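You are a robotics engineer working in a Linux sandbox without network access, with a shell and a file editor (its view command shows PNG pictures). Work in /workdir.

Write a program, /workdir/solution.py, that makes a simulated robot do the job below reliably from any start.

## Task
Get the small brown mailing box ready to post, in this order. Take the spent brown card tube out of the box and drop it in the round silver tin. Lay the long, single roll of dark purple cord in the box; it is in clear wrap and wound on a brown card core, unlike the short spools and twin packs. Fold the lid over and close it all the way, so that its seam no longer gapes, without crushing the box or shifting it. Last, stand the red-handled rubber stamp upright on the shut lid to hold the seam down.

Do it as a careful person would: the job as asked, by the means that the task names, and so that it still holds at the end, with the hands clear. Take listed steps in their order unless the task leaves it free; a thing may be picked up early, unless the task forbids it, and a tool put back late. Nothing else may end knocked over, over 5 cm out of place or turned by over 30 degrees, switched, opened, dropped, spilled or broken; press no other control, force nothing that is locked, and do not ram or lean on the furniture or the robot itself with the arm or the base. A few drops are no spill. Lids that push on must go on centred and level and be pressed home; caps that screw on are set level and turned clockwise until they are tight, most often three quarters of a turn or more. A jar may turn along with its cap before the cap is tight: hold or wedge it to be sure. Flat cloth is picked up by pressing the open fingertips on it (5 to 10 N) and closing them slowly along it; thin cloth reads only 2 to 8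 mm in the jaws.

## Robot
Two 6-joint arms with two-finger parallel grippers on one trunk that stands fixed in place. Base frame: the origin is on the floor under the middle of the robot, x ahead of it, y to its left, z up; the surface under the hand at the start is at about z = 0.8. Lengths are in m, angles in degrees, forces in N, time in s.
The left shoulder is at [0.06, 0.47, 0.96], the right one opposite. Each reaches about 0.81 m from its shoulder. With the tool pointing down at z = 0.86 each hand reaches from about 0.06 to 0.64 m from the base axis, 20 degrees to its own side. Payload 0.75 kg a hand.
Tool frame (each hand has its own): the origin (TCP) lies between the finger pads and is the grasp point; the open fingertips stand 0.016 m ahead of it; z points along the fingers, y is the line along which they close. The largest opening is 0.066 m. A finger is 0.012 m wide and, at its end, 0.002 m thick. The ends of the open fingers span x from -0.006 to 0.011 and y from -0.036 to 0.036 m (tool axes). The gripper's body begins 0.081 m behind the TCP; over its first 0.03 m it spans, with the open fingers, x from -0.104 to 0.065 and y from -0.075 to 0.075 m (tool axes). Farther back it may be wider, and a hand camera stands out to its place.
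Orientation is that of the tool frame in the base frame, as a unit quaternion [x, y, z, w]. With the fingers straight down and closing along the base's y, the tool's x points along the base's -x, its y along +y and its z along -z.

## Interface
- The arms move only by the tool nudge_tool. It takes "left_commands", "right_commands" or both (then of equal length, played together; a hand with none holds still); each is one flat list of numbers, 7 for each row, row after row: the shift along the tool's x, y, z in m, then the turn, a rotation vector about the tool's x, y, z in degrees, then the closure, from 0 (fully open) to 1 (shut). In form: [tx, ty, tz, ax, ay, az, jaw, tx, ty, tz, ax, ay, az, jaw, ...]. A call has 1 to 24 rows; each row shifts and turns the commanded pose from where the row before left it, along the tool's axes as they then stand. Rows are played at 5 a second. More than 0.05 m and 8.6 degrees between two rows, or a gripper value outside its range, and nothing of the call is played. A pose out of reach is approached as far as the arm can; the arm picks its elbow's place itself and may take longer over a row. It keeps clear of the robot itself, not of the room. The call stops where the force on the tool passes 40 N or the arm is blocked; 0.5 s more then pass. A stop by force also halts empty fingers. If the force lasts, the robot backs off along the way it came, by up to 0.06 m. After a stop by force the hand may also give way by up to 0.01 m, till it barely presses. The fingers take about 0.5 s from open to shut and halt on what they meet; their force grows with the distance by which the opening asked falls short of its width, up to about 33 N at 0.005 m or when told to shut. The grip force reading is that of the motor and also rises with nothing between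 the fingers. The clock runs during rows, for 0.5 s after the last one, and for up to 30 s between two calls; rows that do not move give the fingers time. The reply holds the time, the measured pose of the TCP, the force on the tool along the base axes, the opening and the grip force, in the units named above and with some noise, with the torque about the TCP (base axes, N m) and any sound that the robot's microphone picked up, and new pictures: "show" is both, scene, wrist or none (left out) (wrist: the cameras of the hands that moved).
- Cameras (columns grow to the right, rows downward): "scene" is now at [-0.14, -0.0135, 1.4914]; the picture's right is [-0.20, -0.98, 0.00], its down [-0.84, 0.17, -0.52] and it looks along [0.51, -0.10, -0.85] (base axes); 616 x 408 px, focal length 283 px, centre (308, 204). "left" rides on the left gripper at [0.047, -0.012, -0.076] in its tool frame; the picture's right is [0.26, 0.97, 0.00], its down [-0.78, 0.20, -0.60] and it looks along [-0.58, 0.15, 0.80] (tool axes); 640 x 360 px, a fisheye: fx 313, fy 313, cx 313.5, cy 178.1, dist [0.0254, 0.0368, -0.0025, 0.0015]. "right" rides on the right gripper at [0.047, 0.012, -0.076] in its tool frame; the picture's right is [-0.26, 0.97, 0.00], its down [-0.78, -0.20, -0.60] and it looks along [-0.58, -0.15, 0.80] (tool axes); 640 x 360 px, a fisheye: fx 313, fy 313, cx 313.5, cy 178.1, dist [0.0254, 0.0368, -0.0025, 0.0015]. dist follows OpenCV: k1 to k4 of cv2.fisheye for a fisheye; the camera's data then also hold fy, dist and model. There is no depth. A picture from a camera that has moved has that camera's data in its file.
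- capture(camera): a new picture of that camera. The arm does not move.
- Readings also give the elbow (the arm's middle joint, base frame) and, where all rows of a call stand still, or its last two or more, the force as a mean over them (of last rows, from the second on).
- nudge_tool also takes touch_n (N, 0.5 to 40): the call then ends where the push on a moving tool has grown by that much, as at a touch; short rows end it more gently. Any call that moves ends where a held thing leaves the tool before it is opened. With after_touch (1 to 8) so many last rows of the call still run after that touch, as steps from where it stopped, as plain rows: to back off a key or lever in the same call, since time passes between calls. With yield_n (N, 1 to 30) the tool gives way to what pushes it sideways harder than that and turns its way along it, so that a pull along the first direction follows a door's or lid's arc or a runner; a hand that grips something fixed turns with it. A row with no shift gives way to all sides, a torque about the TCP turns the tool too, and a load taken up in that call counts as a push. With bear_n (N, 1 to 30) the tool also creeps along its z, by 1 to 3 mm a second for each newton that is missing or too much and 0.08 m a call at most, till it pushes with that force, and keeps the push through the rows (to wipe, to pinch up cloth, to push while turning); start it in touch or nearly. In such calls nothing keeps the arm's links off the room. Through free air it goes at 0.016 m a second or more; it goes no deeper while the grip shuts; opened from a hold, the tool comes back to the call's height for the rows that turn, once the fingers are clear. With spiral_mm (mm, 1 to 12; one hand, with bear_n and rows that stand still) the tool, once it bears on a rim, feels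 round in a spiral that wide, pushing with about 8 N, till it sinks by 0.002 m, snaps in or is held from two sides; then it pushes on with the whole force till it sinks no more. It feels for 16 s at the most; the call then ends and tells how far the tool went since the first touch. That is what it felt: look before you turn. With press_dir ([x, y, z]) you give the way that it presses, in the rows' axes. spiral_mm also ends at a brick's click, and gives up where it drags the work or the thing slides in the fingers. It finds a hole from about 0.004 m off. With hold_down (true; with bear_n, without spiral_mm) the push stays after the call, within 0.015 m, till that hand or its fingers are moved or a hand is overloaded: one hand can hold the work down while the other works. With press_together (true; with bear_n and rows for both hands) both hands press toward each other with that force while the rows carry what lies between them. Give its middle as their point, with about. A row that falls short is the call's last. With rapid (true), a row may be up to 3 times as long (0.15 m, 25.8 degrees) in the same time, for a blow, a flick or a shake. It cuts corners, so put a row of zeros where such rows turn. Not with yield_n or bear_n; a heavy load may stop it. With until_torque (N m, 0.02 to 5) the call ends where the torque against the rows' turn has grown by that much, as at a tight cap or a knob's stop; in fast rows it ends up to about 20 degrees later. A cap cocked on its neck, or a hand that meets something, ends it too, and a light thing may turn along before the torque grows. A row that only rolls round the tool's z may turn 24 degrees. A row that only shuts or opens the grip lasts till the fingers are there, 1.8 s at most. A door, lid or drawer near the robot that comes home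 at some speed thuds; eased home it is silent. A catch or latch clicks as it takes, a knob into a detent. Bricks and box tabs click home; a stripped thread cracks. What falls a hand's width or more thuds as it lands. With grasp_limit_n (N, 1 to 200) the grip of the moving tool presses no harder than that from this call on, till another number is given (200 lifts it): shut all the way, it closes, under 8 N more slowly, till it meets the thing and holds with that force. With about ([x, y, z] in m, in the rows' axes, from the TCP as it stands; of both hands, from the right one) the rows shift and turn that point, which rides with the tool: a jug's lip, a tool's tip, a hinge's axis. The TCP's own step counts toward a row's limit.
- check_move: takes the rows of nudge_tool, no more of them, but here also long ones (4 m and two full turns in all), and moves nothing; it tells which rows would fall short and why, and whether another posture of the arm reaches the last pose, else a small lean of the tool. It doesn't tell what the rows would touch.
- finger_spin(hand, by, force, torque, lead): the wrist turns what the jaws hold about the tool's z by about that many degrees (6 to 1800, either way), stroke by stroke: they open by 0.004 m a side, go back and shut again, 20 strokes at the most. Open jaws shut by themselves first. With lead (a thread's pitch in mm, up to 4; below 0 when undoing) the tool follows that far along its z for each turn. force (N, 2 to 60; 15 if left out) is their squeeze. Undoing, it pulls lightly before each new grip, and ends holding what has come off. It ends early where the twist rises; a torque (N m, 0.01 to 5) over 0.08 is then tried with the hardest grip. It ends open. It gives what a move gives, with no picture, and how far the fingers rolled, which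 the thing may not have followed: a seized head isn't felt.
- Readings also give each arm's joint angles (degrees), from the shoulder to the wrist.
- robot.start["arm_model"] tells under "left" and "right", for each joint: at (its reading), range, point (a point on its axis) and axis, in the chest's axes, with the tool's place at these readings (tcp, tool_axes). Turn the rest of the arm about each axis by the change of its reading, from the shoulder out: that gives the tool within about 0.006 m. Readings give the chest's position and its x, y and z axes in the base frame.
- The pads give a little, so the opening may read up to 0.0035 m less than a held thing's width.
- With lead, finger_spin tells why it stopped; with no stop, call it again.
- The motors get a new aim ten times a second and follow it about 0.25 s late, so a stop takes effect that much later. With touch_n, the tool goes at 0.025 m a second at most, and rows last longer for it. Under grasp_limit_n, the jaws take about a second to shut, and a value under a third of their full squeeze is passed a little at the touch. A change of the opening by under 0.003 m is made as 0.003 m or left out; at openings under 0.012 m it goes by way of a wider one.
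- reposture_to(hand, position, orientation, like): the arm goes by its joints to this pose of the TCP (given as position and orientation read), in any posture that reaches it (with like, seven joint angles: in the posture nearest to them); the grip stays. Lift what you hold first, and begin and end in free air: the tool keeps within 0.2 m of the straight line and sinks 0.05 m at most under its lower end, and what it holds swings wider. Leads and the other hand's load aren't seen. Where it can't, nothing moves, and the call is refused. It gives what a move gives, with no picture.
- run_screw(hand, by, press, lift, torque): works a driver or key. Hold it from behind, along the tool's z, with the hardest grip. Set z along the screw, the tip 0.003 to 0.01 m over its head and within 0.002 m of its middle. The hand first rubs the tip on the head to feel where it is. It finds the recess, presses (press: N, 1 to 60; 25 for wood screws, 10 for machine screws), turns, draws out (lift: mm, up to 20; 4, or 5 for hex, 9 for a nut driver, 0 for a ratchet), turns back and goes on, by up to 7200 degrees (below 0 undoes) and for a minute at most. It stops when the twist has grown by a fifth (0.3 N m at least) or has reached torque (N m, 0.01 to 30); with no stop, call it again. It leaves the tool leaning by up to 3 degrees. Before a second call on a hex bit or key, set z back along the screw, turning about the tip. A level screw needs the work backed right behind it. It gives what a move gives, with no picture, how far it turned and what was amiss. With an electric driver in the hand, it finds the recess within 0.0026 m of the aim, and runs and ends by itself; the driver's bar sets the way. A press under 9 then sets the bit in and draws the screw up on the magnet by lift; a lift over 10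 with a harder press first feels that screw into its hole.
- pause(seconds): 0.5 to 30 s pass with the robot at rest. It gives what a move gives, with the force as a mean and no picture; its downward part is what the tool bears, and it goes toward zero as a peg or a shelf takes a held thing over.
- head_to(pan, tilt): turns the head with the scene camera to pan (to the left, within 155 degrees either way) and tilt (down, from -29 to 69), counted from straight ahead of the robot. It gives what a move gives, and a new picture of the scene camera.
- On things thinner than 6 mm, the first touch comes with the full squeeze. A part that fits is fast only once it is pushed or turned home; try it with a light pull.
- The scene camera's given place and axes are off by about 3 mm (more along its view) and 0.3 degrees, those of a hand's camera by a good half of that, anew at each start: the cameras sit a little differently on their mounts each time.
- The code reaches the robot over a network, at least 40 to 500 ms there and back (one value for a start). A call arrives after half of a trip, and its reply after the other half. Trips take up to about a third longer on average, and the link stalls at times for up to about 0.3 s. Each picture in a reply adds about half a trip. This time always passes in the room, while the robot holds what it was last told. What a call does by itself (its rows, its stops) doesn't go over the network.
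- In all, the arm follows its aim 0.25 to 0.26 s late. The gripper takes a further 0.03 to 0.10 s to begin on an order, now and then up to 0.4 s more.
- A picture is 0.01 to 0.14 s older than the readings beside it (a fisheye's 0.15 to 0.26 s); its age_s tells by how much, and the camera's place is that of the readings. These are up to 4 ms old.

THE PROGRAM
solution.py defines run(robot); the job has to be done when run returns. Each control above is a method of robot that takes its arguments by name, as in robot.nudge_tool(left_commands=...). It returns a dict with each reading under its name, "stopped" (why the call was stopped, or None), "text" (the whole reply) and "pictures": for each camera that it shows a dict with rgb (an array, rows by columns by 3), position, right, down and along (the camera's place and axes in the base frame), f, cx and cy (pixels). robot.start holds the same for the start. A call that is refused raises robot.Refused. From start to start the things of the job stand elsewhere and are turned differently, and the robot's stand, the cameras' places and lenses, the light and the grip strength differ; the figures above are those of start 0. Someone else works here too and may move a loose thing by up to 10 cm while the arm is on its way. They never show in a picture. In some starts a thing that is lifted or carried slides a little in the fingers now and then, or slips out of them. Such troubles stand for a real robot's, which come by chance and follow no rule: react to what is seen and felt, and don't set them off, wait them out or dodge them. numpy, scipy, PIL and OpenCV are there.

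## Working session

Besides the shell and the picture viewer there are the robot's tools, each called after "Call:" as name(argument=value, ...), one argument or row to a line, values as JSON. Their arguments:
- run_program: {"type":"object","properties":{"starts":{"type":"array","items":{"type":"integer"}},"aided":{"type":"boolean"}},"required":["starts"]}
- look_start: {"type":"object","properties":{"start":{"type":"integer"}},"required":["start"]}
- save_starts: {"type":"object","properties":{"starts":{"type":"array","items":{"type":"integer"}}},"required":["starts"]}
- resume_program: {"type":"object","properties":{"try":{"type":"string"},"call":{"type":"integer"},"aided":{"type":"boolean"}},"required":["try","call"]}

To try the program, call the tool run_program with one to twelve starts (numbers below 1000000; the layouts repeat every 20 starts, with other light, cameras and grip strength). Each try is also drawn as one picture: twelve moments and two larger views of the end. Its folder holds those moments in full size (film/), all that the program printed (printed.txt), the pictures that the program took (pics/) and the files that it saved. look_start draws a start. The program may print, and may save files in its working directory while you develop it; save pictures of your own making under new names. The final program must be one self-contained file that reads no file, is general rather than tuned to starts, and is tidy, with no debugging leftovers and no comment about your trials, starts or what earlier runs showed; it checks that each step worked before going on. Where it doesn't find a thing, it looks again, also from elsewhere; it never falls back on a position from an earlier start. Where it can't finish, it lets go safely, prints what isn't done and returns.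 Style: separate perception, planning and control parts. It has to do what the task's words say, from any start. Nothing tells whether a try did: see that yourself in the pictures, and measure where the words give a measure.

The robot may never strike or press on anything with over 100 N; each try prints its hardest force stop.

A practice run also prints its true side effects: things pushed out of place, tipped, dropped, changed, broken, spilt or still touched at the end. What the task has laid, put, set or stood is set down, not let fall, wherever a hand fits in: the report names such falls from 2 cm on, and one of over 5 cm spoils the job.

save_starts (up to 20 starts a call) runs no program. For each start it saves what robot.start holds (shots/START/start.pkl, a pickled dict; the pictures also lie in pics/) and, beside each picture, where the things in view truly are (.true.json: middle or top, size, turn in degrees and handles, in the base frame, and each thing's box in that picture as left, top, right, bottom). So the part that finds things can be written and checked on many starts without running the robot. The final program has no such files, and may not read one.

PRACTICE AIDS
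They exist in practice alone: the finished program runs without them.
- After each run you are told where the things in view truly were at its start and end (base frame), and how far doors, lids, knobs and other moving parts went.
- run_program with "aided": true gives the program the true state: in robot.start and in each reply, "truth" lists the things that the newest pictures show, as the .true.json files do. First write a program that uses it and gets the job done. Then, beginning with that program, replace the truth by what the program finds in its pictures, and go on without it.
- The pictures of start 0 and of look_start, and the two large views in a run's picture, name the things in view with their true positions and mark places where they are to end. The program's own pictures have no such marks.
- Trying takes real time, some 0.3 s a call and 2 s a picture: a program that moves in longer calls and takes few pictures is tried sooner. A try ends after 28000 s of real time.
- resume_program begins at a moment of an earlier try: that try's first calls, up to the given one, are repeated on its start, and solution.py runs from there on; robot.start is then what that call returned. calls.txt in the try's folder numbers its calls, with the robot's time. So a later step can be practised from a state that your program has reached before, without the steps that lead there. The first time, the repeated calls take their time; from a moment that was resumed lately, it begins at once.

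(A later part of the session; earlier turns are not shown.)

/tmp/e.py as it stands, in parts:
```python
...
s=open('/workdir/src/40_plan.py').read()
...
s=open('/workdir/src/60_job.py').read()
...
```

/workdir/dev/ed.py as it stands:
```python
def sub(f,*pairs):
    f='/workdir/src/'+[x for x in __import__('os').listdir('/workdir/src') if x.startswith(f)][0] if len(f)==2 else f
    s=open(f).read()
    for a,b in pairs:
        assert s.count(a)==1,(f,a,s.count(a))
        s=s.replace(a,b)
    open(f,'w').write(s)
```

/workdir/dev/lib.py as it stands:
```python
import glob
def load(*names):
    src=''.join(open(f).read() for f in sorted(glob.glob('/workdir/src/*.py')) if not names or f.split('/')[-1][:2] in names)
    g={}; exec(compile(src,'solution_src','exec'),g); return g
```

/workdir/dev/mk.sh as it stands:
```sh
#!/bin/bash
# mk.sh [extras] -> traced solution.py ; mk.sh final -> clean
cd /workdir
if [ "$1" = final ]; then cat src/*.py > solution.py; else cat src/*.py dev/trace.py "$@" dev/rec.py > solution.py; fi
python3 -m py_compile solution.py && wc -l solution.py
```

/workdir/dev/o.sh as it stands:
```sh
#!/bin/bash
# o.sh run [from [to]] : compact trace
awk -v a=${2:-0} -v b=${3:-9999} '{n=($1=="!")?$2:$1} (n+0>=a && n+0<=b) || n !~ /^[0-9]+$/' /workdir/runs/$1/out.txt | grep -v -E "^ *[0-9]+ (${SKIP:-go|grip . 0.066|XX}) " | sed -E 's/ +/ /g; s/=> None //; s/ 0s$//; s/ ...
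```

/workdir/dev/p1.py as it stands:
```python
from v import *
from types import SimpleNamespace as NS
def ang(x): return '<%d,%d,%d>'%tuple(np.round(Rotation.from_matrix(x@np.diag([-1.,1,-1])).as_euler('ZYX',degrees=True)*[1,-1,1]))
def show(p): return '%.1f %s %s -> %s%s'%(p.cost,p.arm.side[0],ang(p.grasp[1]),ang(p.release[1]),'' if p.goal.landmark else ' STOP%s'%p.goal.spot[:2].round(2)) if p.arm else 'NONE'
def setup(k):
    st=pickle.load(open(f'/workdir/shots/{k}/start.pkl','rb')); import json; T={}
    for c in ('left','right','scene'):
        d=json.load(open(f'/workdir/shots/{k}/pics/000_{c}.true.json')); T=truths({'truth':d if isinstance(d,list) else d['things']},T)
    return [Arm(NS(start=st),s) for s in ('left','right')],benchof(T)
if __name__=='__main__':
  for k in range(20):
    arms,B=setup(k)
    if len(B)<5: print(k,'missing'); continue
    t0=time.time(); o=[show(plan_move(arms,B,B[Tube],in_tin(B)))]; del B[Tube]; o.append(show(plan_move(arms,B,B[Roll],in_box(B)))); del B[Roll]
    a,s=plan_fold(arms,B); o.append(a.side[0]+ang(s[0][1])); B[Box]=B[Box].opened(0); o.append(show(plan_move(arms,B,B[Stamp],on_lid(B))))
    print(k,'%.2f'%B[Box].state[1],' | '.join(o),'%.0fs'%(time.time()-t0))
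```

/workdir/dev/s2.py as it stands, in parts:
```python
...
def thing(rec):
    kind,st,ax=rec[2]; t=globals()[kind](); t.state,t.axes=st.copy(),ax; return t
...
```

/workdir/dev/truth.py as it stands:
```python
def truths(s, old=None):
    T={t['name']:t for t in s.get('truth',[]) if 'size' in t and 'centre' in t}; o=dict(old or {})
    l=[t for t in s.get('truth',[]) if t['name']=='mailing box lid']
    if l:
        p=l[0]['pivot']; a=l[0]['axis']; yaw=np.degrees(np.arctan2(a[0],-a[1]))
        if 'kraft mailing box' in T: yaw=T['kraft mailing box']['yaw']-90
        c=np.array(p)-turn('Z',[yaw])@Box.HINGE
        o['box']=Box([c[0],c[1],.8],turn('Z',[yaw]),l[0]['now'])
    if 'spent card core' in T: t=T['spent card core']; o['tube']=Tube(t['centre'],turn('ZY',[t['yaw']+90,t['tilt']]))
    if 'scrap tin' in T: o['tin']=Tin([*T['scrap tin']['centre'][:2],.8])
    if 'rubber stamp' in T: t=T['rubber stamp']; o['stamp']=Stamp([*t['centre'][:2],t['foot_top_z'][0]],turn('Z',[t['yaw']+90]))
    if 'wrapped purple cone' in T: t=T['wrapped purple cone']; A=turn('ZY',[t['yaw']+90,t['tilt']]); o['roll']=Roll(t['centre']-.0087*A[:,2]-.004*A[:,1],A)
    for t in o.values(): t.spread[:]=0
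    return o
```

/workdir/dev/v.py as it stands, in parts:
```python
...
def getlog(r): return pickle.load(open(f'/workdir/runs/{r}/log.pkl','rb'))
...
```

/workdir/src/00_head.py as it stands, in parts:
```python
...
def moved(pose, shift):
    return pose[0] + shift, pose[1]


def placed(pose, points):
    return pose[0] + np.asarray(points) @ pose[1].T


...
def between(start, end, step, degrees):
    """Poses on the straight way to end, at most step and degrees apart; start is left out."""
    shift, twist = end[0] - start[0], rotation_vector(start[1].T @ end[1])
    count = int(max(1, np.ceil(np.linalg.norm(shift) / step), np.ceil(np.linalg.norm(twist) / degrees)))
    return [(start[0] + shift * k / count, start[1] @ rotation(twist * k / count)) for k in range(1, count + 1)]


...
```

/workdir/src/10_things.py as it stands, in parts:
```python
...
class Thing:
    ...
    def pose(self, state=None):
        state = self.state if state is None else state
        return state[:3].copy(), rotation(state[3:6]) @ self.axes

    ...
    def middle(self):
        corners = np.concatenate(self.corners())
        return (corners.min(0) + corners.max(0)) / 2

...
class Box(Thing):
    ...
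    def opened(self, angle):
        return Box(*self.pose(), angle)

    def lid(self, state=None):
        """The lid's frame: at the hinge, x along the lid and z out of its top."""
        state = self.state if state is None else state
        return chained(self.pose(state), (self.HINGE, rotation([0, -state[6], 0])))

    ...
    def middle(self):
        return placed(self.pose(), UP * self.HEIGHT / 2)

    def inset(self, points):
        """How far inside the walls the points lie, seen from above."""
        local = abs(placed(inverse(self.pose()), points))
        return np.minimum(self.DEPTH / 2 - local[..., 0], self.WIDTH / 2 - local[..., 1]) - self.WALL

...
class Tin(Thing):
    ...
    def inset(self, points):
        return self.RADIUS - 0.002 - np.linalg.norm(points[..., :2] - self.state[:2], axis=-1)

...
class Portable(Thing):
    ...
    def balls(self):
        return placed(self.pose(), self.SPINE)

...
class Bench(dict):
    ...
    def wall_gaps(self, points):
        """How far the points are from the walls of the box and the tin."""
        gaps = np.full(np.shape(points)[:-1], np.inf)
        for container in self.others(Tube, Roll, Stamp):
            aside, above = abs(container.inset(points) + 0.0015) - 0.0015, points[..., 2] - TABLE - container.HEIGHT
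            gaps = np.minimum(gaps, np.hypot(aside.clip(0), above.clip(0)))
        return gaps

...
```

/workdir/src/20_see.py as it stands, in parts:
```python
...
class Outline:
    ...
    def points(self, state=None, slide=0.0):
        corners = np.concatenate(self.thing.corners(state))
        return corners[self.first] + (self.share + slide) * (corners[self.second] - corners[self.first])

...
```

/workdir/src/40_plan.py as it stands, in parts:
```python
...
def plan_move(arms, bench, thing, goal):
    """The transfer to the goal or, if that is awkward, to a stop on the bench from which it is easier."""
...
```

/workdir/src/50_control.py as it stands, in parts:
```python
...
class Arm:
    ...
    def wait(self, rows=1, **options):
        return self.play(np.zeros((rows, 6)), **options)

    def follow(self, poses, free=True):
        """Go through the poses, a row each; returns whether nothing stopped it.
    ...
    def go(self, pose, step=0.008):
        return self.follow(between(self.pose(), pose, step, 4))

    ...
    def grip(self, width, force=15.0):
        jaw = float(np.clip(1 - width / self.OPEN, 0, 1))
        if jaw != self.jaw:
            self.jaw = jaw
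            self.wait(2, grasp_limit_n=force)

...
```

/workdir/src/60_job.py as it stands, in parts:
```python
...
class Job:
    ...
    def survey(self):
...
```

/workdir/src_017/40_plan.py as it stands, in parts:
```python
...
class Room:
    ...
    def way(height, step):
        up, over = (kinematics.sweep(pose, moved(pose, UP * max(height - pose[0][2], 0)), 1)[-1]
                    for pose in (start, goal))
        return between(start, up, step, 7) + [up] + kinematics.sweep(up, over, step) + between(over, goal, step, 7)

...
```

View /workdir/dev/m.png

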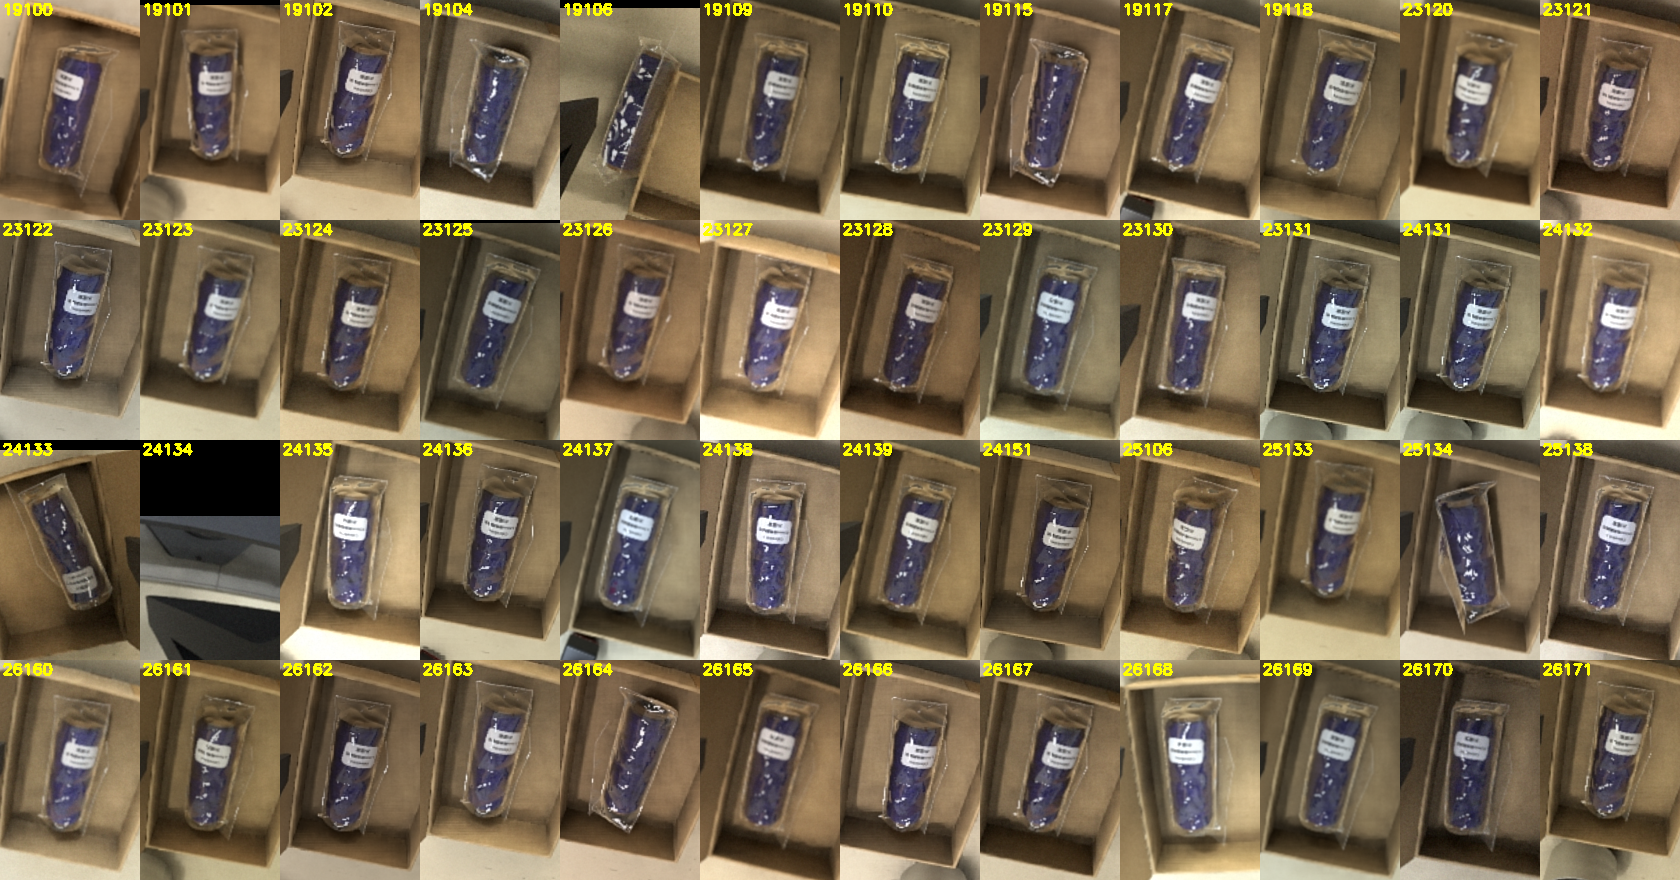

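```bash
cd /workdir/dev; cat > w3.py <<'E'
import sys,glob,re
for pre in sys.argv[1:]:
  for d in sorted(glob.glob(f'/workdir/runs/{pre}_start*')):
    out=[];first=None
    for l in open(d+'/out.txt'):
        m=re.match(r' *(\d+) find +=> S\(\S+ Box\[ *(\S+) +(\S+) *\] yaw (\S+) lid (\S+)\)',l)
        if m:
            p=float(m[2]),float(m[3])
            first=first or p
            out.append('%+.0f%+.0f'%((p[0]-first[0])*1e3,(p[1]-first[1])*1e3))
        m=re.match(r' *\d+ (pick) \w+ (\w+).*True',l)
        if m: out.append(m[2][0])
        if re.match(r' *\d+ put .*True',l): out.append('|')
        if re.match(r' *\d+ grip \w+ 0 5 ',l): out.append('L')
        m=re.match(r' *\d+ plan_move.*-> \(.*(<.*>)\) Box',l)
        if m: out.append(m[1])
    print(d[-12:],' '.join(out))
E
python3 w3.py 025 026 024
```

```text
025_start106 +0+0 +0-0 T | +0+0 <-87,18,-8> R +1+0 | L +2+1 +2+1 <60,19,0> S |
025_start133 +0+0 +0-0 T | -1-0 <-87,18,-8> R +1-0 | L +5-2 +5-2 <60,18,0> S |
025_start134 +0+0 -0-0 T | -0+0 <-87,18,-8> R +1-0 | L +1+0 +2+0 <60,18,0> S |
025_start138 +0+0 +0+0 T | <-86,10,-16> R -1+1 | L +8-2 +8-2 +8-5 <60,26,0> S +8-3 |
026_start160 +0+0 +0-0 T | -0+0 <-88,18,-8> R +1-0 | L +4-1 +4-1 <60,18,0> S |
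026_start161 +0+0 +0-0 T | -1-0 <-88,18,-8> R +0+0 | L +2+0 +2+0 <60,18,0> S |
026_start162 +0+0 +0-1 T | -0-0 <-88,18,-8> R +1+0 | L +2-1 +2-2 <60,18,0> S |
026_start163 +0+0 +0-1 T | -0+0 <-87,18,-8> R +1-0 | L +4-0 +4-0 <60,18,0> S |
026_start164 +0+0 -0+0 T | +0-0 <-87,18,-8> <93,-14,8> R +0-2 <93,-14,8> <-86,11,-16> R | <-87,18,-8> R +1-4 +1-4 | L +5-5 +6-5 <60,18,0> S |
026_start165 +0+0 +0-0 T | T | <-86,9,-16> R +1+1 | L +5-3 +5-3 <-75,42,0> S +5-2 |
026_start166 +0+0 +0-0 T | +0+0 <-87,18,-8> R +1-0 | L +2-1 +2-0 <60,18,0> S +1-0 |
026_start167 +0+0 +0-0 T | -0-0 <-87,18,-8> R +1-0 | L +5+9 +5+9 <60,18,0> S |
026_start168 +0+0 -0+0 T | -0+0 <-89,2,-16> R +0+1 | L +4-1 +4-1 <-150,50,0> S +4-1 |
026_start169 +0+0 +0-0 T | +1+2 <-87,-6,-8> <-87,-6,-8> R +1+1 +1+1 | L +4-4 +4-4 <-45,34,0> S |
026_start170 +0+0 -1-1 T | -1-6 <-86,9,-16> R +0-6 | L +3-10 +3-10 <-45,27,0> S |
026_start171 +0+0 +1+0 T | +0+0 <-88,18,-8> R +1+0 | L +5-2 +5-2 <60,18,0> S |
024_start131 +0+0 +0-0 T | -0-0 <-87,18,-8> R +1-0 | L +5+8 +5+8 <60,18,0> S |
024_start132 +0+0 -2+0 T | +0-0 <-87,18,-8> R +1-1 | L +6-1 +6-1 <60,18,0> S |
024_start133 +0+0 +0-0 T | -1-0 <-87,18,-8> R -1-0 <-87,18,-8> R | <-87,18,-8> R | <-87,18,-8> R | <-87,18,-8> R | <-87,18,-8> R | <-87,18,-8> R +0-0 +1-1 +1-2 +1-3 +1-4 | <85,17,16> -18-10 <72,10,16> R -17-10 | L -17-12 -17-11 <60,18,0> S |
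024_start134 +0+0 -0-0 T | +0+0 <-87,18,-8> R +0+0 <-87,18,-8> R +1-0 +0-0 -8+28
024_start135 +0+0 +0-0 T | +0-0 <-86,10,-16> R +1-1 | L +2-3 +2-3 <60,26,0> S |
024_start136 +0+0 +0-0 T | +0+0 <-87,18,-8> R +1-0 | L +1-1 +1-2 <60,18,0> S |
024_start137 +0+0 +1-1 T | +0-0 <-85,10,-16> R -2+1 -2+1 | L +4-1 +4-1 <-45,26,0> S +4-2 |
024_start138 +0+0 -0+0 T | <-86,10,-16> <-86,10,-16> R -2+0 | L +14-2 +14-2 +14-3 <60,26,0> S +14-2 |
024_start139 +0+0 -0-0 T | -0+0 <-87,10,-16> R +1-0 | L +1-1 +1-1 <60,26,0> S +1-1 |
024_start151 +0+0 +0+0 T | -0+0 <-87,18,-8> R +0-0 | L +2+0 +2+0 <60,19,0> S |
```

```bash
cd /workdir; SKIP='find_in_hand|has_moved' bash dev/o.sh 025_start138 34 72 | sed -E 's/ e\[[^]]*\]//; s/ [0-9]+s$//'; SKIP='find_in_hand|has_moved' bash dev/o.sh 026_start170 4 24 | sed -E 's/ e\[[^]]*\]//; s/ [0-9]+s$//'
```

```text
 34 travel L ([.408 -.016 .915] <-75,18,0>)
 35 grip L .066 at [.4055 -.0149 .9129] w.066 F[18 -22 1] s[-0 .2 -.3 -.1 -.3 0]
 36 align => S(.75 Tin[.4239 -.0758 .8] z[0 0 1]) d[1 -1 -2]
 36 find => S(.81 Tube[.4221 -.087 .825] z[-.01 -0 1]) d[0 -0 0]
 37 travel L ([.419 .219 .915] <0,-10,0>)
 37 grip L .066 at [.4186 .217 .915] w.066 F[16 -11 -2] s[-0 .2 -.4 .3 -0 -0]
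 38 find => S(.80 Roll[.4298 .2201 .8147] z[1 .04 -0]) d[0 -0 0]
 38 plan_move => T(8.6 L ([.429 .22 .82] <2,10,0>) -> ([.384 .051 .83] <-86,10,-16>) Box)
 38 grip L .066 at [.4184 .2182 .915] w.066 F[15 -10 -3] s[-0 .2 -.4 .3 -0 -0]
 39 travel L ([.422 .22 .859] <2,10,0>)
 39 settle L ([.422 .22 .859] <2,10,0>) .004 => True at [.4228 .2182 .8594] w.066 F[13 -10 -3] s[-0 .1 -.2 .5 -.1 -.3]
 40 align => S(.95 Roll[.4302 .22 .8147] z[1 .04 -0]) d[-1 1 4]
 41 go L ([.425 .22 .844] <2,10,0>) .006 => True at [.4253 .2201 .8436] w.066 F[2 -3 7] s[-.1 0 -.1 .5 -0 -.3]
 41 settle L ([.425 .22 .844] <2,10,0>) => True at [.4253 .2201 .8436] w.066 F[2 -3 7] s[-.1 0 -.1 .5 -0 -.3]
 42 go L ([.429 .22 .828] <2,10,0>) => True at [.4273 .221 .8268] w.066 F[-4 2 5] s[-.1 0 -.2 .6 -.2 -.4]
 43 bear_down L .021 3 at [.4281 .2204 .8229] w.066 F[-7 5 7] s[0 0 0 0 0 0]
 43 feel_floor L .800 => True at [.4281 .2204 .8181] w.066 F[-7 5 7] s[0 0 0 0 0 0]
 44 grip L 0 28.000 at [.4281 .2195 .8176] w.043 F[-7 4 4] s[0 0 0 0 0 0]
 45 rise L .025 => True at [.4309 .2182 .8436] w.043 F[-0 1 -10] s[-0 -.2 .4 -.1 -0 .4]
 45 pick L Roll ([.429 .22 .82] <2,10,0>) 0 => True
 46 travel L ([.432 .217 .845] <-86,10,-16>)
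 47 travel L ([.401 .052 .886] <-86,10,-16>)
 48 align => S(.12 Box[.3909 .0498] yaw .5 lid 110.9) d[5 0 3]
 49 find => S(.79 Box[.3901 .0509] yaw 2.7 lid 108.4)
 49 settle L ([.401 .052 .886] <-86,10,-16>) .005 => True at [.4012 .0507 .8877] w.043 F[-16 16 0] s[0 -.1 .7 -.1 -0 .4]
 50 go L ([.397 .052 .874] <-86,10,-16>) .006 => True at [.3972 .0539 .8686] w.043 F[10 -9 2] s[-0 -.3 .3 -.4 .3 .4]
 51 go L ([.397 .052 .874] <-86,10,-16>) .006 => True at [.3969 .0517 .8782] w.043 F[-0 0 -9] s[-0 -0 .4 -.4 0 .2]
 52 go L ([.397 .052 .874] <-86,10,-16>) .006 => True at [.3973 .0507 .876] w.043 F[4 -4 5] s[0 .2 .3 -.4 .3 .1]
 52 settle L ([.397 .052 .874] <-86,10,-16>) => True at [.3973 .0507 .876] w.043 F[4 -4 5] s[0 .2 .3 -.4 .3 .1]
 53 go L ([.384 .051 .83] <-86,10,-16>) .005 => True at [.3845 .0521 .829] w.043 F[4 -4 5] s[-.1 -.1 .6 -.2 0 .1]
 53 lower L ([.384 .051 .83] <-86,10,-16>) => True
 54 grip L .050 at [.3841 .0511 .8291] w.050 F[6 -5 7] s[-.1 -.1 .6 -.2 0 .1]
 55 rise L .076 [.3 .006 1] => True at [.4068 .0522 .9058] w.050 F[-0 -1 -8] s[-.1 .3 0 -.3 .4 .3]
 55 put L <-86,10,-16> => True
 56 travel L ([.387 .089 .96] <-90,-6,0>)
 57 grip L .066 at [.385 .0908 .9584] w.066 F[18 -19 3] s[-.1 .3 -.3 -.2 .5 .4]
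 58 align => S(.97 Box[.3911 .0502] yaw .8 lid 115.0) d[-2 1 1]
 58 find => S(.94 Roll[.3748 .053 .819] z[-.02 1 0]) d[0 -0 0]
 59 grip L 0 5 at [.3821 .0917 .9632] w.000 F[2 -2 -4] s[-.1 .3 -.3 -.2 .5 .4]
 60 travel L ([.279 .05 .927] <-60,18,0>)
 63 bear_down L .006 4 at [.4295 .0524 .865] w.000 F[1 -1 9] s[0 0 0 0 0 0]
 64 rise L .040 => True at [.4297 .0534 .9027] w.000 F[-0 -0 -8] s[-0 -.3 .3 -.2 -.5 .2]
 65 travel L ([.388 .18 .976] <-89,20,0>)
 66 grip L .066 at [.387 .1802 .9747] w.066 F[6 -5 -4] s[0 -.5 .3 -.2 -.4 .3]
 68 find => S(.77 Box[.3986 .0478] yaw -.7 lid .1)
 68 align => S(.94 Box[.3984 .048] yaw .2 lid 1.4) d[6 -3 1]
 69 find => S(.84 Box[.3987 .0479] yaw -.6 lid .1)
 70 travel L ([.22 .45 1.05] <0,0,0>)
 71 travel R ([.397 -.082 .976] <89,20,0>)
 71 grip R .066 at [.3911 -.0788 .9797] w.066 F[-12 -12 -2] s[.6 .1 -.1 -.5 -.2 .8]
The box is ready to post.
 4 travel R ([.387 -.029 .976] <92,20,0>)
 4 grip R .066 at [.3823 -.0247 .9762] w.066 F[-14 -17 -4] s[.4 -.2 .1 -.4 -.1 .2]
 6 find => S(.79 Box[.3814 .1004] yaw .1 lid 104.8)
 6 align => S(.90 Box[.3817 .1008] yaw .8 lid 109.8) d[-6 -1 3]
 7 travel R ([.382 .01 .931] <90,18,0>)
 7 grip R .066 at [.378 .0117 .9324] w.066 F[-14 -20 -3] s[.1 .1 -.2 -.3 .1 .2]
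 8 align => S(.95 Box[.3818 .1007] yaw 1.0 lid 109.8) d[-1 1 -0]
 8 find => S(.86 Tube[.3821 .1007 .825] z[.01 -0 1]) d[0 -0 -0]
 8 plan_move => T(12.3 R ([.384 .094 .845] <105,42,0>) -> ([.438 -.177 .86] <45,10,0>) Tin)
 9 grip R .038 at [.3801 .0142 .9332] w.040 F[3 5 5] s[.1 .1 -.2 -.3 .1 .2]
 10 travel R ([.391 .068 .875] <105,42,0>)
 10 settle R ([.391 .068 .875] <105,42,0>) .004 => True at [.3902 .0676 .874] w.040 F[-10 -12 4] s[-0 .1 -.1 .1 -0 -.1]
 11 align => S(.25 Tube[.3818 .101 .825] z[.01 -0 1]) d[9 -9 -11]
 11 pick R Tube ([.384 .094 .845] <105,42,0>) 0 => False
 12 travel R ([.382 .01 .931] <90,18,0>)
 13 grip R .066 at [.3803 .01 .9343] w.066 F[3 4 -6] s[-.1 .2 -.2 .1 .1 -.2]
 14 align => S(.97 Box[.3818 .1007] yaw 1.0 lid 109.9) d[-1 1 -0]
 14 find => S(.84 Tube[.3589 .0537 .8251] z[.01 -0 1]) d[0 -0 -0]
 14 plan_move => T(17.4 R ([.36 .051 .842] <105,26,0>) -> ([.436 -.179 .862] <45,10,0>) Tin)
 15 grip R .038 at [.38 .0097 .9372] w.038 F[-3 -3 -7] s[-.1 .2 -.2 .1 .1 -.2]
 16 travel R ([.364 .034 .878] <105,26,0>)
 16 settle R ([.364 .034 .878] <105,26,0>) .004 => True at [.3625 .0328 .8775] w.038 F[1 1 6] s[-.1 .4 -.6 -0 .2 -0]
 17 align => S(.90 Tube[.359 .0535 .8251] z[.01 -0 1]) d[-3 1 -2]
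 18 go R ([.362 .041 .865] <105,26,0>) .006 => True at [.3646 .0409 .8667] w.038 F[-14 -19 1] s[0 .3 -.2 -.2 -.2 .1]
 19 go R ([.362 .041 .865] <105,26,0>) .006 => True at [.3615 .0397 .8611] w.038 F[15 20 -1] s[-0 .1 -.3 -0 -.1 -.2]
 20 go R ([.362 .041 .865] <105,26,0>) .006 => True at [.3615 .0412 .8667] w.038 F[5 7 -6] s[-.1 .3 -.5 -.2 0 .2]
 20 settle R ([.362 .041 .865] <105,26,0>) => True at [.3615 .0412 .8667] w.038 F[5 7 -6] s[-.1 .3 -.5 -.2 0 .2]
 21 go R ([.36 .051 .842] <105,26,0>) .006 => True at [.3623 .0529 .8444] w.038 F[-15 -21 1] s[0 0 .3 -.2 -.3 -.1]
 22 go R ([.36 .051 .842] <105,26,0>) .006 => True at [.3618 .0523 .8419] w.037 F[17 22 -5] s[.1 -.2 .7 -.1 -.4 -.3]
 23 go R ([.36 .051 .842] <105,26,0>) .006 => True at [.3592 .0507 .8417] w.037 F[19 23 -4] s[.1 -.2 .6 -.1 -.3 -.3]
 23 settle R ([.36 .051 .842] <105,26,0>) => True at [.3592 .0507 .8417] w.037 F[19 23 -4] s[.1 -.2 .6 -.1 -.3 -.3]
 24 grip R 0 6.000 at [.358 .0499 .8407] w.022 F[18 23 1] s[.1 -.2 .6 -.1 -.3 -.3]
The box is ready to post.
```

```bash
cd /workdir; SKIP='find_in_hand|has_moved' bash dev/o.sh 024_start138 48 80 | sed -E 's/ [0-9]+s$//' | grep -v "^ [0-9]* grip L .066"; cd dev; cat > t1.py <<'E'
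from v import *
for r in ('024_start138','025_start138','026_start171','026_start166'):
    log=getlog(r)
    i=[i for i,s in enumerate(log) if s['call'][1].get('bear_n')==4][0]
    h='left' if 'left_commands' in log[i]['call'][1] else 'right'
    for j in range(i-4,i+2): print(r,j,len(log[j]['call'][1].get(h+'_commands',[]))//7,log[j][h+'_position'],log[j][h+'_force'])
E
python3 t1.py
```

```text
 48 align => S(.97 Box[.3913 .0501] yaw 1.1 lid 116.7) d[-2 -0 1] e[-1 .3 -.5 3.4 2.6 -1.8]
 48 find => S(.92 Roll[.3777 .0484 .819] z[-.16 .99 0]) d[0 -0 0] e[-1 .3 -.5 3.4 2.6 -1.8]
 49 grip L 0 5 at [.3848 .0904 .9636] w.000 F[11 -14 1]
 50 travel L ([.28 .049 .927] <-60,18,0>)
 53 bear_down L .006 4 at [.4269 .0519 .8653] w.000 F[4 -4 7]
 54 rise L .040 => True at [.427 .0541 .9046] w.000 F[1 1 -10]
 55 travel L ([.387 .18 .976] <-88,20,0>)
 58 find => S(.77 Box[.4057 .0479] yaw -.4 lid -.1)
 58 align => S(.93 Box[.4054 .0481] yaw .6 lid 1.3) d[6 -2 1] e[-1 1.4 -2.3 3.9 3.2 -1.8]
 59 find => S(.84 Box[.4056 .0478] yaw -.4 lid -.1)
 60 travel L ([.22 .45 1.05] <0,0,0>)
 61 travel R ([.405 -.082 .976] <90,20,0>)
 61 grip R .066 at [.3993 -.078 .9792] w.066 F[-12 -13 -3]
 63 find => S(.97 Box[.4056 .0468] yaw -.6 lid -.1)
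 63 align => S(.97 Box[.4056 .0478] yaw -.8 lid 1.3) d[3 -2 -1] e[.8 .2 -.5 -3.5 .1 -3.6]
 64 travel R ([.355 -.265 .923] <60,15,0>)
 64 grip R .066 at [.3529 -.2645 .9228] w.066 F[12 8 -1]
 65 find => S(.95 Stamp[.3841 -.2138 .7999] z[0 .01 1]) d[0 0 0] e[.8 .2 -.5 -3.5 .1 -3.6]
 65 plan_move => T(2.5 R ([.384 -.213 .863] <60,26,0>) -> ([.423 .048 .905] <60,26,0>) Box)
 65 grip R .066 at [.3524 -.2649 .9225] w.066 F[12 8 -1]
 66 travel R ([.375 -.229 .899] <60,26,0>)
 66 settle R ([.375 -.229 .899] <60,26,0>) .004 => True at [.3738 -.2283 .8995] w.066 F[1 -0 6]
 67 align => S(.94 Stamp[.3841 -.2138 .7999] z[0 .01 1]) d[1 1 -1] e[.9 .3 -.5 -3.2 -.3 -3.9]
 68 go R ([.379 -.223 .885] <60,26,0>) .006 => True at [.3776 -.2229 .8834] w.066 F[-7 -6 3]
 69 go R ([.379 -.223 .885] <60,26,0>) .006 => True at [.3811 -.2209 .8865] w.066 F[-3 -2 -6]
 70 go R ([.379 -.223 .885] <60,26,0>) .006 => True at [.3783 -.2223 .8845] w.066 F[11 9 -5]
 70 settle R ([.379 -.223 .885] <60,26,0>) => True at [.3783 -.2223 .8845] w.066 F[11 9 -5]
 71 go R ([.384 -.213 .863] <60,26,0>) .006 => True at [.3853 -.2136 .8646] w.066 F[-10 -8 3]
 72 go R ([.384 -.213 .863] <60,26,0>) .006 => True at [.3865 -.2116 .8654] w.066 F[0 0 7]
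 73 go R ([.384 -.213 .863] <60,26,0>) .006 => True at [.3826 -.2128 .862] w.066 F[1 1 3]
 73 settle R ([.384 -.213 .863] <60,26,0>) => True at [.3826 -.2128 .862] w.066 F[1 1 3]
 74 grip R 0 20.000 at [.3815 -.2137 .8612] w.023 F[-6 -1 4]
 75 rise R .025 => True at [.3806 -.2153 .8842] w.023 F[0 2 -10]
 75 pick R Stamp ([.384 -.213 .863] <60,26,0>) 0 => True
 77 travel R ([.422 .046 .929] <60,26,0>)
 78 align => S(.37 Box[.4057 .0479] yaw -.2 lid -.1) d[-0 0 -2] e[.8 .3 -.5 -3.7 .1 -3.6]
 79 find => S(.98 Box[.4056 .0474] yaw -.6 lid -.5)
 79 settle R ([.422 .047 .93] <59,24,3>) .005 => True at [.4249 .0436 .9315] w.023 F[-14 -20 -2]
 80 go R ([.422 .047 .918] <59,24,3>) .006 => True at [.423 .0468 .9194] w.023 F[-16 -19 -4]
 80 settle R ([.422 .047 .918] <59,24,3>) => True at [.423 .0468 .9194] w.023 F[-16 -19 -4]
The box is ready to post.
024_start138 49 2 [0.3873, 0.0834, 0.9622] [10.7, -13.6, 1.4]
024_start138 50 9 [0.2804, 0.0453, 0.9259] [2.1, -1.9, 5.4]
024_start138 51 24 [0.4291, 0.0483, 0.8901] [-10.7, 10.8, 0.6]
024_start138 52 19 [0.4335, 0.0487, 0.8688] [4.1, -4.9, 10.3]
024_start138 53 5 [0.4336, 0.0485, 0.8689] [3.8, -3.6, 7.4]
024_start138 54 6 [0.4329, 0.05, 0.908] [0.6, 0.9, -9.6]
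025_start138 59 2 [0.3843, 0.0836, 0.9615] [1.8, -1.7, -3.6]
025_start138 60 9 [0.2801, 0.0437, 0.9278] [0.9, -1.7, 6.6]
025_start138 61 24 [0.4302, 0.0474, 0.8912] [-9.7, 9.0, 2.2]
025_start138 62 19 [0.4357, 0.0482, 0.8687] [2.8, -3.5, 10.0]
025_start138 63 5 [0.436, 0.0481, 0.8686] [0.6, -1.0, 8.9]
025_start138 64 6 [0.4355, 0.0483, 0.9062] [-0.1, -0.1, -8.3]
026_start171 53 2 [0.3873, 0.0535, 0.9522] [1.7, -3.8, -5.6]
026_start171 54 9 [0.2794, 0.0018, 0.9249] [0.5, -1.9, 6.4]
026_start171 55 24 [0.4209, -0.0036, 0.8861] [-10.7, 13.2, 1.3]
026_start171 56 19 [0.4252, -0.0028, 0.8638] [-1.6, 1.2, 8.5]
026_start171 57 5 [0.4254, -0.0031, 0.8637] [-3.8, 5.4, 8.6]
026_start171 58 6 [0.4264, -0.0032, 0.8983] [-1.1, 0.5, -9.0]
026_start166 55 0 [0.2193, -0.4502, 1.044] [1.9, -1.0, 1.2]
026_start166 56 22 [0.2738, 0.0035, 0.9285] [1.9, 3.8, 6.1]
026_start166 57 24 [0.4178, 0.0065, 0.8868] [-11.9, -13.8, 1.2]
026_start166 58 19 [0.4218, 0.0071, 0.8638] [9.6, 12.0, 11.4]
026_start166 59 5 [0.4219, 0.0072, 0.8639] [3.6, 5.4, 6.5]
026_start166 60 6 [0.4227, 0.0057, 0.9017] [-3.2, -3.3, -9.0]
```

```bash
cd /workdir/dev; cat drop2.py; cat s5.py; cat s4.py; cat > w4.py <<'E'
import sys,glob,re,numpy as np
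M=[]
for pre in sys.argv[1:]:
  for d in sorted(glob.glob(f'/workdir/runs/{pre}_start*')):
    for l in open(d+'/out.txt'):
        m=re.match(r' *(\d+) go \w+ \(\[(.*?)\] <.*>\) 0.006 => True at \[(.*?)\]',l)
        if m:
            e=np.array(m[3].split(),float)-np.array(m[2].split(),float); M.append((np.linalg.norm(e),d[-12:],m[1],e.round(4)))
M.sort(key=lambda m:-m[0]); print(len(M),np.percentile([m[0] for m in M],[50,90,99]))
for m in M[:14]: print(m)
E
python3 w4.py 025 026 023
```

```text
# practice only: let go in mid carry, to rehearse the recovery
DROPS = {Tube: 0, Roll: 1, Stamp: 0}
def _drops():
    travel, play, state = Job.travel, Arm.play, {}
    def t(self, arm, goal):
        rng = state.setdefault('rng', np.random.default_rng(int(abs(self.robot.start['left_position'][0] * 1e4 + self.robot.start['right_joint angles'][0] * 77))))
        kind = type(arm.load)
        state['armed'] = bool(arm.load) and DROPS[kind] > 0 and not (np.linalg.norm(goal[0] - arm.pose()[0]) < 0.01 and rng.random() < 0.8)
        try: return travel(self, arm, goal)
        finally: state['armed'] = False
    def p(self, rows, **o):
        if not (state.get('armed') and self.load and len(rows) > 6): return play(self, rows, **o)
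        state['armed'] = False; DROPS[type(self.load)] -= 1
        k = int(state['rng'].integers(3, len(rows) + 1)); rows = (list(rows) + [np.zeros(6)] * 2)[:k + 2][:24]; k = len(rows) - 2
        jaw = float(1 - min(self.width() + 0.014, 0.066) / 0.066)
        cmd = np.ravel([[*row, 1.0 if i < k - 1 else jaw] for i, row in enumerate(rows)]).astype(float).tolist()
        self.reply = self.robot.nudge_tool(**{self.side + '_commands': cmd}, show='none')
        print(' %3d DROP %s row %d at %s' % (len(REC.log) - 1, self.load.NAME, k, self.pose()[0].round(3)))
        self.aim = self.kinematics.joints(self.reading()); self.jaw = jaw
        raise Slipped
    Job.travel, Arm.play = t, p
    def do(self):
        self.survey()
        for name, step in list(self.steps)[:3]:
            try: step(); self.steps = [s for s in self.steps if s[0] != name]
            except Unfinished as e:
                print('Stopped:', e)
                if 'lid' in name: raise
    Job.do = do
_drops()
from p1 import *
def lie(K,x,y,z,yaw,dip=0): return K(np.array([x,y,z]),turn('ZY',[yaw,90+dip]))
for k in (0,5):
  arms,B0=setup(k); yb=B0[Box].state[1]
  for yaw in (90,75):
    for dx in (-.028,-.02,-.01,0,.01,.02,.028):
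        B=copy.deepcopy(B0); del B[Tube]; t=B[Roll]=lie(Roll,.39+dx,yb,.8192,yaw)
        if not B.admits(t): continue
        room=Room(B.blocks(Roll)); h=plan_holds(arms,B,room,t); p=plan_transfer(h,room,t,in_box(B))
        print(k,yaw,dx,len(h),h and ('%.1f'%h[0][0],h[0][1].side,ang(h[0][2][1]),((h[0][2][0]-t.middle())*1e3).round().tolist()),show(p))
from p1 import *
def lie(K,x,y,z,yaw,dip=0): return K(np.array([x,y,z]),turn('ZY',[yaw,90+dip]))
arms,B0=setup(0)
cases=[('tube far wall',lie(Tube,.39+.049-.0115,-.01,.8155,90)),('tube 46',lie(Tube,.419,-.037,.8155,95)),('tube hinge',lie(Tube,.39-.049+.0115,.01,.8155,90)),('tube left',lie(Tube,.39,.067-.0115,.8155,0)),
('tube corner',lie(Tube,.39-.049+.021,-.067+.0115,.8155,0)),('tube tin',lie(Tube,.417,-.224,.8115,35)),('tube lean',lie(Tube,.364,-.018,.825,0,33)),('tube under lid',lie(Tube,.338-.0115,0,.8115,90)),
('roll left',lie(Roll,.42,.07+.015,.8152,0)),('roll right',lie(Roll,.40,-.07-.015,.8152,0)),('roll in far',lie(Roll,.39+.049-.016,0,.8192,90)),('roll in hinge',lie(Roll,.39-.049+.016,0,.8192,90)),('roll out far',lie(Roll,.442+.016,0,.8152,90)),
('roll 106',lie(Roll,.432,.090,.8152,-12)),('roll in 20',lie(Roll,.41,0,.8192,90)),('roll in 26',lie(Roll,.416,0.01,.8192,90)),('roll in -20',lie(Roll,.37,0,.8192,90)),('roll in -26',lie(Roll,.364,0,.8192,90)),('roll in diag',lie(Roll,.39,0.01,.8192,50)),('roll lean',lie(Roll,.39,0.05,.84,90,-30)),('roll lean out',lie(Roll,.39,0.09,.84,90,30)),
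('stamp 44',lie(Stamp,.508+.033,-.101+.02,.8145,-147)),('stamp 44b',lie(Stamp,.508-.033,-.101-.02,.8145,33))]
for n,t in cases:
    B=copy.deepcopy(B0); K=type(t); B[K]=t
    if K is not Tube: del B[Tube]
    if K is Stamp: B[Box]=B[Box].opened(0); del B[Roll]
    t0=time.time();  t1=time.time(); a,q,sh=plan_nudge(arms,B,t) or (None,None,np.zeros(3))
    print(n,B.admits(t),'%.0fs'%(t1-t0),'| nudge',a and (a.side[0],ang(q[1]),((placed(q,TIP)-t.balls().mean(0))*1e3).round().tolist()),(sh*1e3).round(),'%.0fs'%(time.time()-t1))
339 [0.00163095 0.00309127 0.00545781]
(np.float64(0.00754585979196537), '025_start138', '18', array([-0.0019,  0.0002, -0.0073]))
(np.float64(0.0058608873048370735), '026_start163', '16', array([0.0035, 0.0001, 0.0047]))
(np.float64(0.005811196090307103), '026_start168', '71', array([-0.0015, -0.0004,  0.0056]))
(np.float64(0.005728001396647839), '025_start138', '50', array([ 0.0002,  0.0019, -0.0054]))
(np.float64(0.00501697119784434), '023_start125', '40', array([-0.002 ,  0.0031, -0.0034]))
(np.float64(0.0049849774322458015), '026_start163', '14', array([0.0017, 0.0036, 0.003 ]))
(np.float64(0.004767598976424083), '026_start163', '13', array([-0.0026, -0.0021, -0.0034]))
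(np.float64(0.004549725266430876), '026_start162', '33', array([-0.0038, -0.0001, -0.0025]))
(np.float64(0.0042461747491124475), '026_start167', '13', array([-0.0029,  0.0011,  0.0029]))
(np.float64(0.00421188793773052), '025_start138', '51', array([-0.0001, -0.0003,  0.0042]))
(np.float64(0.004191658383026889), '026_start171', '15', array([-0.0019, -0.001 , -0.0036]))
(np.float64(0.004172529209005002), '023_start129', '69', array([ 0.0036, -0.0018,  0.0011]))
(np.float64(0.0041629316592996565), '026_start164', '17', array([-0.0008, -0.0015, -0.0038]))
(np.float64(0.004148493702538303), '026_start170', '75', array([ 0.0028, -0.0019,  0.0024]))
```

```bash
cd /workdir; cat > dev/e1.py <<'E'
import sys; sys.path.insert(0,'/workdir/dev')
from ed import sub
sub('50',('''    def go(self, pose, step=0.008):
        return self.follow(between(self.pose(), pose, step, 4))

    def settle(self, pose, tolerance=0.002):
        """Go to the pose, and make up for what the soft joints fall short by."""
        for _ in range(3):
            if np.linalg.norm(self.pose()[0] - pose[0]) < tolerance:
                break
            if not self.go(pose, 0.006):
                return False
        return True
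''','''    def go(self, pose, step=0.008, free=True):
        return self.follow(between(self.pose(), pose, step, 4), free)

    def distance(self, pose):
        return np.linalg.norm(self.pose()[0] - pose[0])

    def settle(self, pose, tolerance=0.002):
        """Go to the pose, and make up for what the soft joints fall short by; give up if something is in the way."""
        sag = self.sag
        for _ in range(3):
            if self.distance(pose) < tolerance:
                break
            if not self.go(pose, 0.006) or self.distance(pose) > 0.009:
                self.sag = sag
                return False
        return True
'''),
('''        self.follow(between(self.pose(), moved(self.pose(), shift), 0.003, 4), free=False)
''','''        self.go(moved(self.pose(), shift), 0.003, free=False)
'''))
sub('60',("return arm.settle(grasp) and np.linalg.norm(arm.pose()[0] - grasp[0]) < 0.009","return arm.settle(grasp)"),
("if np.linalg.norm(arm.pose()[0] - arm.home[0]) > 0.06:","if arm.distance(arm.home) > 0.06:"),
("arm.go(release, 0.005)","arm.go(release, 0.005, free=False)"),
("axis=1).max() > 0.004:","axis=1).max() > 0.006:"))
sub('10',("(0, -0.007, 0.007, -0.013, 0.013), [0.005])","(0, -0.007, 0.007, -0.013, 0.013), (0.005, 0.009))"))
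sub('40',('''    balls, pushes = thing.balls(), []

    def openness(points):
        gaps = bench.wall_gaps(points).clip(0, 0.035) - 0.1 * abs(points[..., 0] - 0.36)
''','''    balls, pushes = thing.balls(), []
    handy = bench[Box].middle()[0] + 0.02 if bench[Box].inset(balls).min() > 0 else 0.36
    tightest = min(bench.wall_gaps(balls).min(), thing.BALL) - 0.003

    def openness(points):
        gaps = bench.wall_gaps(points).clip(0, 0.035) - 0.1 * abs(points[..., 0] - handy)
'''),
('''        gain = openness(balls + np.multiply.outer([0.01, 0.02, 0.03], way)[:, None]) - openness(balls)
        pushes.append((gain * max(leeway + 0.005, 0.0001), tips[last], way * (leeway + 0.028)))
''','''        stages = balls + np.multiply.outer([0.008, 0.018, 0.028], way)[:, None]
        if bench.wall_gaps(stages).min() > tightest:
            gain = openness(stages) - openness(balls)
            pushes.append((gain * max(leeway + 0.005, 0.0001), tips[last], way * (leeway + 0.028)))
'''),
('''    tips = np.array([placed(box.opened(angle).lid(), [0.088, 0, 0.001]) for angle in angles])
''','''    radii = np.interp(angles, (0, 90), (0.0855, 0.088))      # the fingertip rolls on the lid
    tips = np.array([placed(box.opened(angle).lid(), [radius, 0, 0.001]) for angle, radius in zip(angles, radii)])
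'''))
E
cd dev; python3 s4.py > /tmp/s4_before.txt; cd ..; python3 dev/e1.py; cd dev; (python3 s5.py > /tmp/s5.txt &) ; python3 s4.py > /tmp/s4_after.txt; diff /tmp/s4_before.txt /tmp/s4_after.txt | grep '^[<>]' | sort -k2,4; cat /tmp/s5.txt
```

```text
< roll in diag True 0s | nudge ('r', '<75,34,16>', [15.0, 55.0, 5.0]) [-11. -43.   0.] 1s
> roll in diag True 0s | nudge ('r', '<0,-6,24>', [0.0, 49.0, 5.0]) [ -0. -48.   0.] 0s
< roll lean False 0s | nudge ('l', '<-15,-6,0>', [16.0, 61.0, 24.0]) [-13. -47.   0.] 0s
> roll lean False 0s | nudge ('l', '<-30,-6,0>', [28.0, 48.0, 24.0]) [-24. -42.   0.] 0s
< stamp 44b True 0s | nudge ('r', '<105,10,-16>', [60.0, 16.0, 5.0]) [-47. -13.   0.] 0s
> stamp 44b True 0s | nudge ('r', '<30,34,8>', [56.0, 32.0, 5.0]) [-42. -24.   0.] 0s
< tube far wall True 0s | nudge ('r', '<0,18,0>', [9.0, -34.0, 5.0]) [-11.  41.   0.] 1s
> tube far wall True 0s | nudge ('l', '<0,18,0>', [9.0, 34.0, 5.0]) [-11. -41.   0.] 1s
< tube left True 0s | nudge ('r', '<60,26,24>', [6.0, 10.0, 5.0]) [-13. -23.   0.] 1s
> tube left True 0s | nudge ('r', '<75,26,16>', [-6.0, 10.0, 5.0]) [ 13. -23.   0.] 1s
< tube under lid True 0s | nudge ('r', '<15,58,-16>', [9.0, -34.0, 5.0]) [-11.  41.   0.] 1s
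> tube under lid True 0s | nudge ('l', '<-15,58,16>', [9.0, 34.0, 5.0]) [-11. -41.   0.] 1s
```

```bash
sleep 20; cat /tmp/s5.txt; grep "roll in" /tmp/s4_after.txt
```

```text
0 90 -0.028 0 [] NONE
0 90 -0.02 4 ('29.0', 'right', '<-90,-14,-8>', [14.0, -2.0, 7.0]) 38.0 r <-90,-22,-8> -> <-93,-22,-8>
0 90 -0.01 60 ('18.8', 'right', '<-90,-14,-8>', [8.0, -2.0, 8.0]) 26.9 l <-90,18,-8> -> <-88,18,-8>
0 90 0 120 ('12.6', 'right', '<-90,-14,-8>', [1.0, -2.0, 9.0]) 21.5 r <-90,-22,-8> -> <-93,-22,-8>
0 90 0.01 113 ('20.0', 'right', '<90,10,8>', [-12.0, -2.0, 11.0]) 30.2 l <-90,18,-8> -> <-88,18,-8>
0 90 0.02 30 ('23.0', 'left', '<-90,10,0>', [-13.0, 1.0, 5.0]) 31.6 l <-90,18,0> -> <-88,18,-8>
0 90 0.028 0 [] NONE
0 75 -0.028 3 ('26.4', 'left', '<75,-30,8>', [22.0, 29.0, 6.0]) 34.8 l <75,-30,8> -> <94,-29,8>
0 75 -0.02 33 ('19.0', 'left', '<75,-30,8>', [15.0, -0.0, 6.0]) 30.2 l <75,-30,8> -> <99,-29,18>
0 75 -0.01 61 ('13.7', 'left', '<-105,26,-8>', [2.0, 3.0, 8.0]) 23.6 l <-105,26,-8> -> <-86,26,-8>
0 75 0 71 ('14.7', 'left', '<75,-30,8>', [-4.0, 6.0, 9.0]) 25.3 l <75,-22,8> -> <93,-22,8>
0 75 0.01 83 ('16.7', 'right', '<75,10,8>', [1.0, -2.0, 9.0]) 27.2 r <75,18,8> -> <88,18,8>
0 75 0.02 21 ('20.5', 'right', '<75,10,8>', [-12.0, 1.0, 11.0]) 31.3 r <75,10,8> -> <89,10,8>
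0 75 0.028 1 ('27.7', 'right', '<75,10,8>', [-19.0, -28.0, 11.0]) 33.5 r <75,10,8> -> <89,10,8>
5 90 -0.028 0 [] NONE
5 90 -0.02 8 ('25.8', 'left', '<-90,2,-8>', [14.0, 0.0, 7.0]) 29.8 l <-90,2,-8> -> <-90,2,-8>
5 90 -0.01 60 ('15.9', 'left', '<-90,-6,-8>', [8.0, -1.0, 8.0]) 19.9 l <-90,2,-8> -> <-90,2,-8>
5 90 0 60 ('9.7', 'left', '<-90,-6,-8>', [1.0, -1.0, 9.0]) 13.9 l <-90,-6,-8> -> <-91,-6,-8>
5 90 0.01 60 ('16.3', 'left', '<-90,2,-8>', [-6.0, 0.0, 10.0]) 20.2 l <-90,2,-8> -> <-90,2,-8>
5 90 0.02 36 ('23.3', 'left', '<-90,10,0>', [-13.0, 1.0, 5.0]) 28.4 l <-90,2,0> -> <-90,2,-8>
5 90 0.028 0 [] NONE
5 75 -0.028 3 ('26.2', 'left', '<75,-30,8>', [22.0, 29.0, 6.0]) 34.3 l <75,-30,8> -> <94,-29,8>
5 75 -0.02 35 ('18.8', 'left', '<75,-30,8>', [15.0, -0.0, 6.0]) 29.7 l <75,-30,8> -> <99,-29,18>
5 75 -0.01 60 ('14.1', 'left', '<-105,26,-8>', [2.0, 3.0, 8.0]) 23.4 l <75,-22,8> -> <93,-22,8>
5 75 0 60 ('13.5', 'left', '<75,2,16>', [-4.0, 1.0, 11.0]) 17.4 l <75,2,16> -> <-90,2,-8>
5 75 0.01 60 ('17.4', 'left', '<75,-14,0>', [1.0, 2.0, 9.0]) 21.4 l <75,2,8> -> <-90,2,-8>
5 75 0.02 40 ('22.0', 'left', '<75,10,8>', [-12.0, 1.0, 11.0]) 26.4 l <75,2,8> -> <-90,2,-8>
5 75 0.028 4 ('28.5', 'left', '<75,-6,0>', [-17.0, -13.0, 9.0]) 32.8 l <75,-6,0> -> <-91,-6,-8>
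roll in far True 0s | nudge ('r', '<30,10,8>', [14.0, -0.0, 5.0]) [-31.   0.   0.] 1s
roll in hinge True 0s | nudge ('r', '<120,34,16>', [-14.0, -0.0, 5.0]) [30.  0.  0.] 1s
roll in 20 True 0s | nudge ('l', '<0,26,0>', [27.0, -0.0, 5.0]) [-44.   0.   0.] 1s
roll in 26 True 0s | nudge ('l', '<-75,34,8>', [21.0, 6.0, 5.0]) [-36. -10.   0.] 1s
roll in -20 True 0s | nudge ('r', '<120,34,16>', [-27.0, -0.0, 5.0]) [43.  0.  0.] 1s
roll in -26 True 0s | nudge ('r', '<120,34,16>', [-21.0, -0.0, 5.0]) [38.  0.  0.] 1s
roll in diag True 0s | nudge ('r', '<0,-6,24>', [0.0, 49.0, 5.0]) [ -0. -48.   0.] 0s
```

```bash
cd /workdir; cat > dev/drop3.py <<'E'


# practice only: let go over the box, to rehearse the recovery
def _drops():
    lower, state = Job.lower, {}
    def l(self, arm, release, goal):
        if type(arm.load) is Roll and goal.landmark is Box and not state:
            state['done'] = True
            rng = np.random.default_rng(int(abs(self.robot.start['left_position'][0] * 1e4 + self.robot.start['right_joint angles'][0] * 77)))
            arm.go(moved(arm.pose(), np.r_[rng.uniform(-0.006, 0.008), rng.uniform(-0.004, 0.022), 0]))
            width = arm.width() + 0.012; load, arm.load = arm.load, None
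            arm.grip(width); arm.wait(3); arm.load = load
            print(' %3d DROP at %s' % (len(REC.log) - 1, arm.pose()[0].round(3)))
            raise Slipped
        return lower(self, arm, release, goal)
    Job.lower = l
    def do(self):
        self.survey()
        for name, step in list(self.steps)[:3]:
            step(); self.steps = [s for s in self.steps if s[0] != name]
    Job.do = do
_drops()
E
bash dev/mk.sh dev/drop3.py
```

```text
1758 solution.py
```

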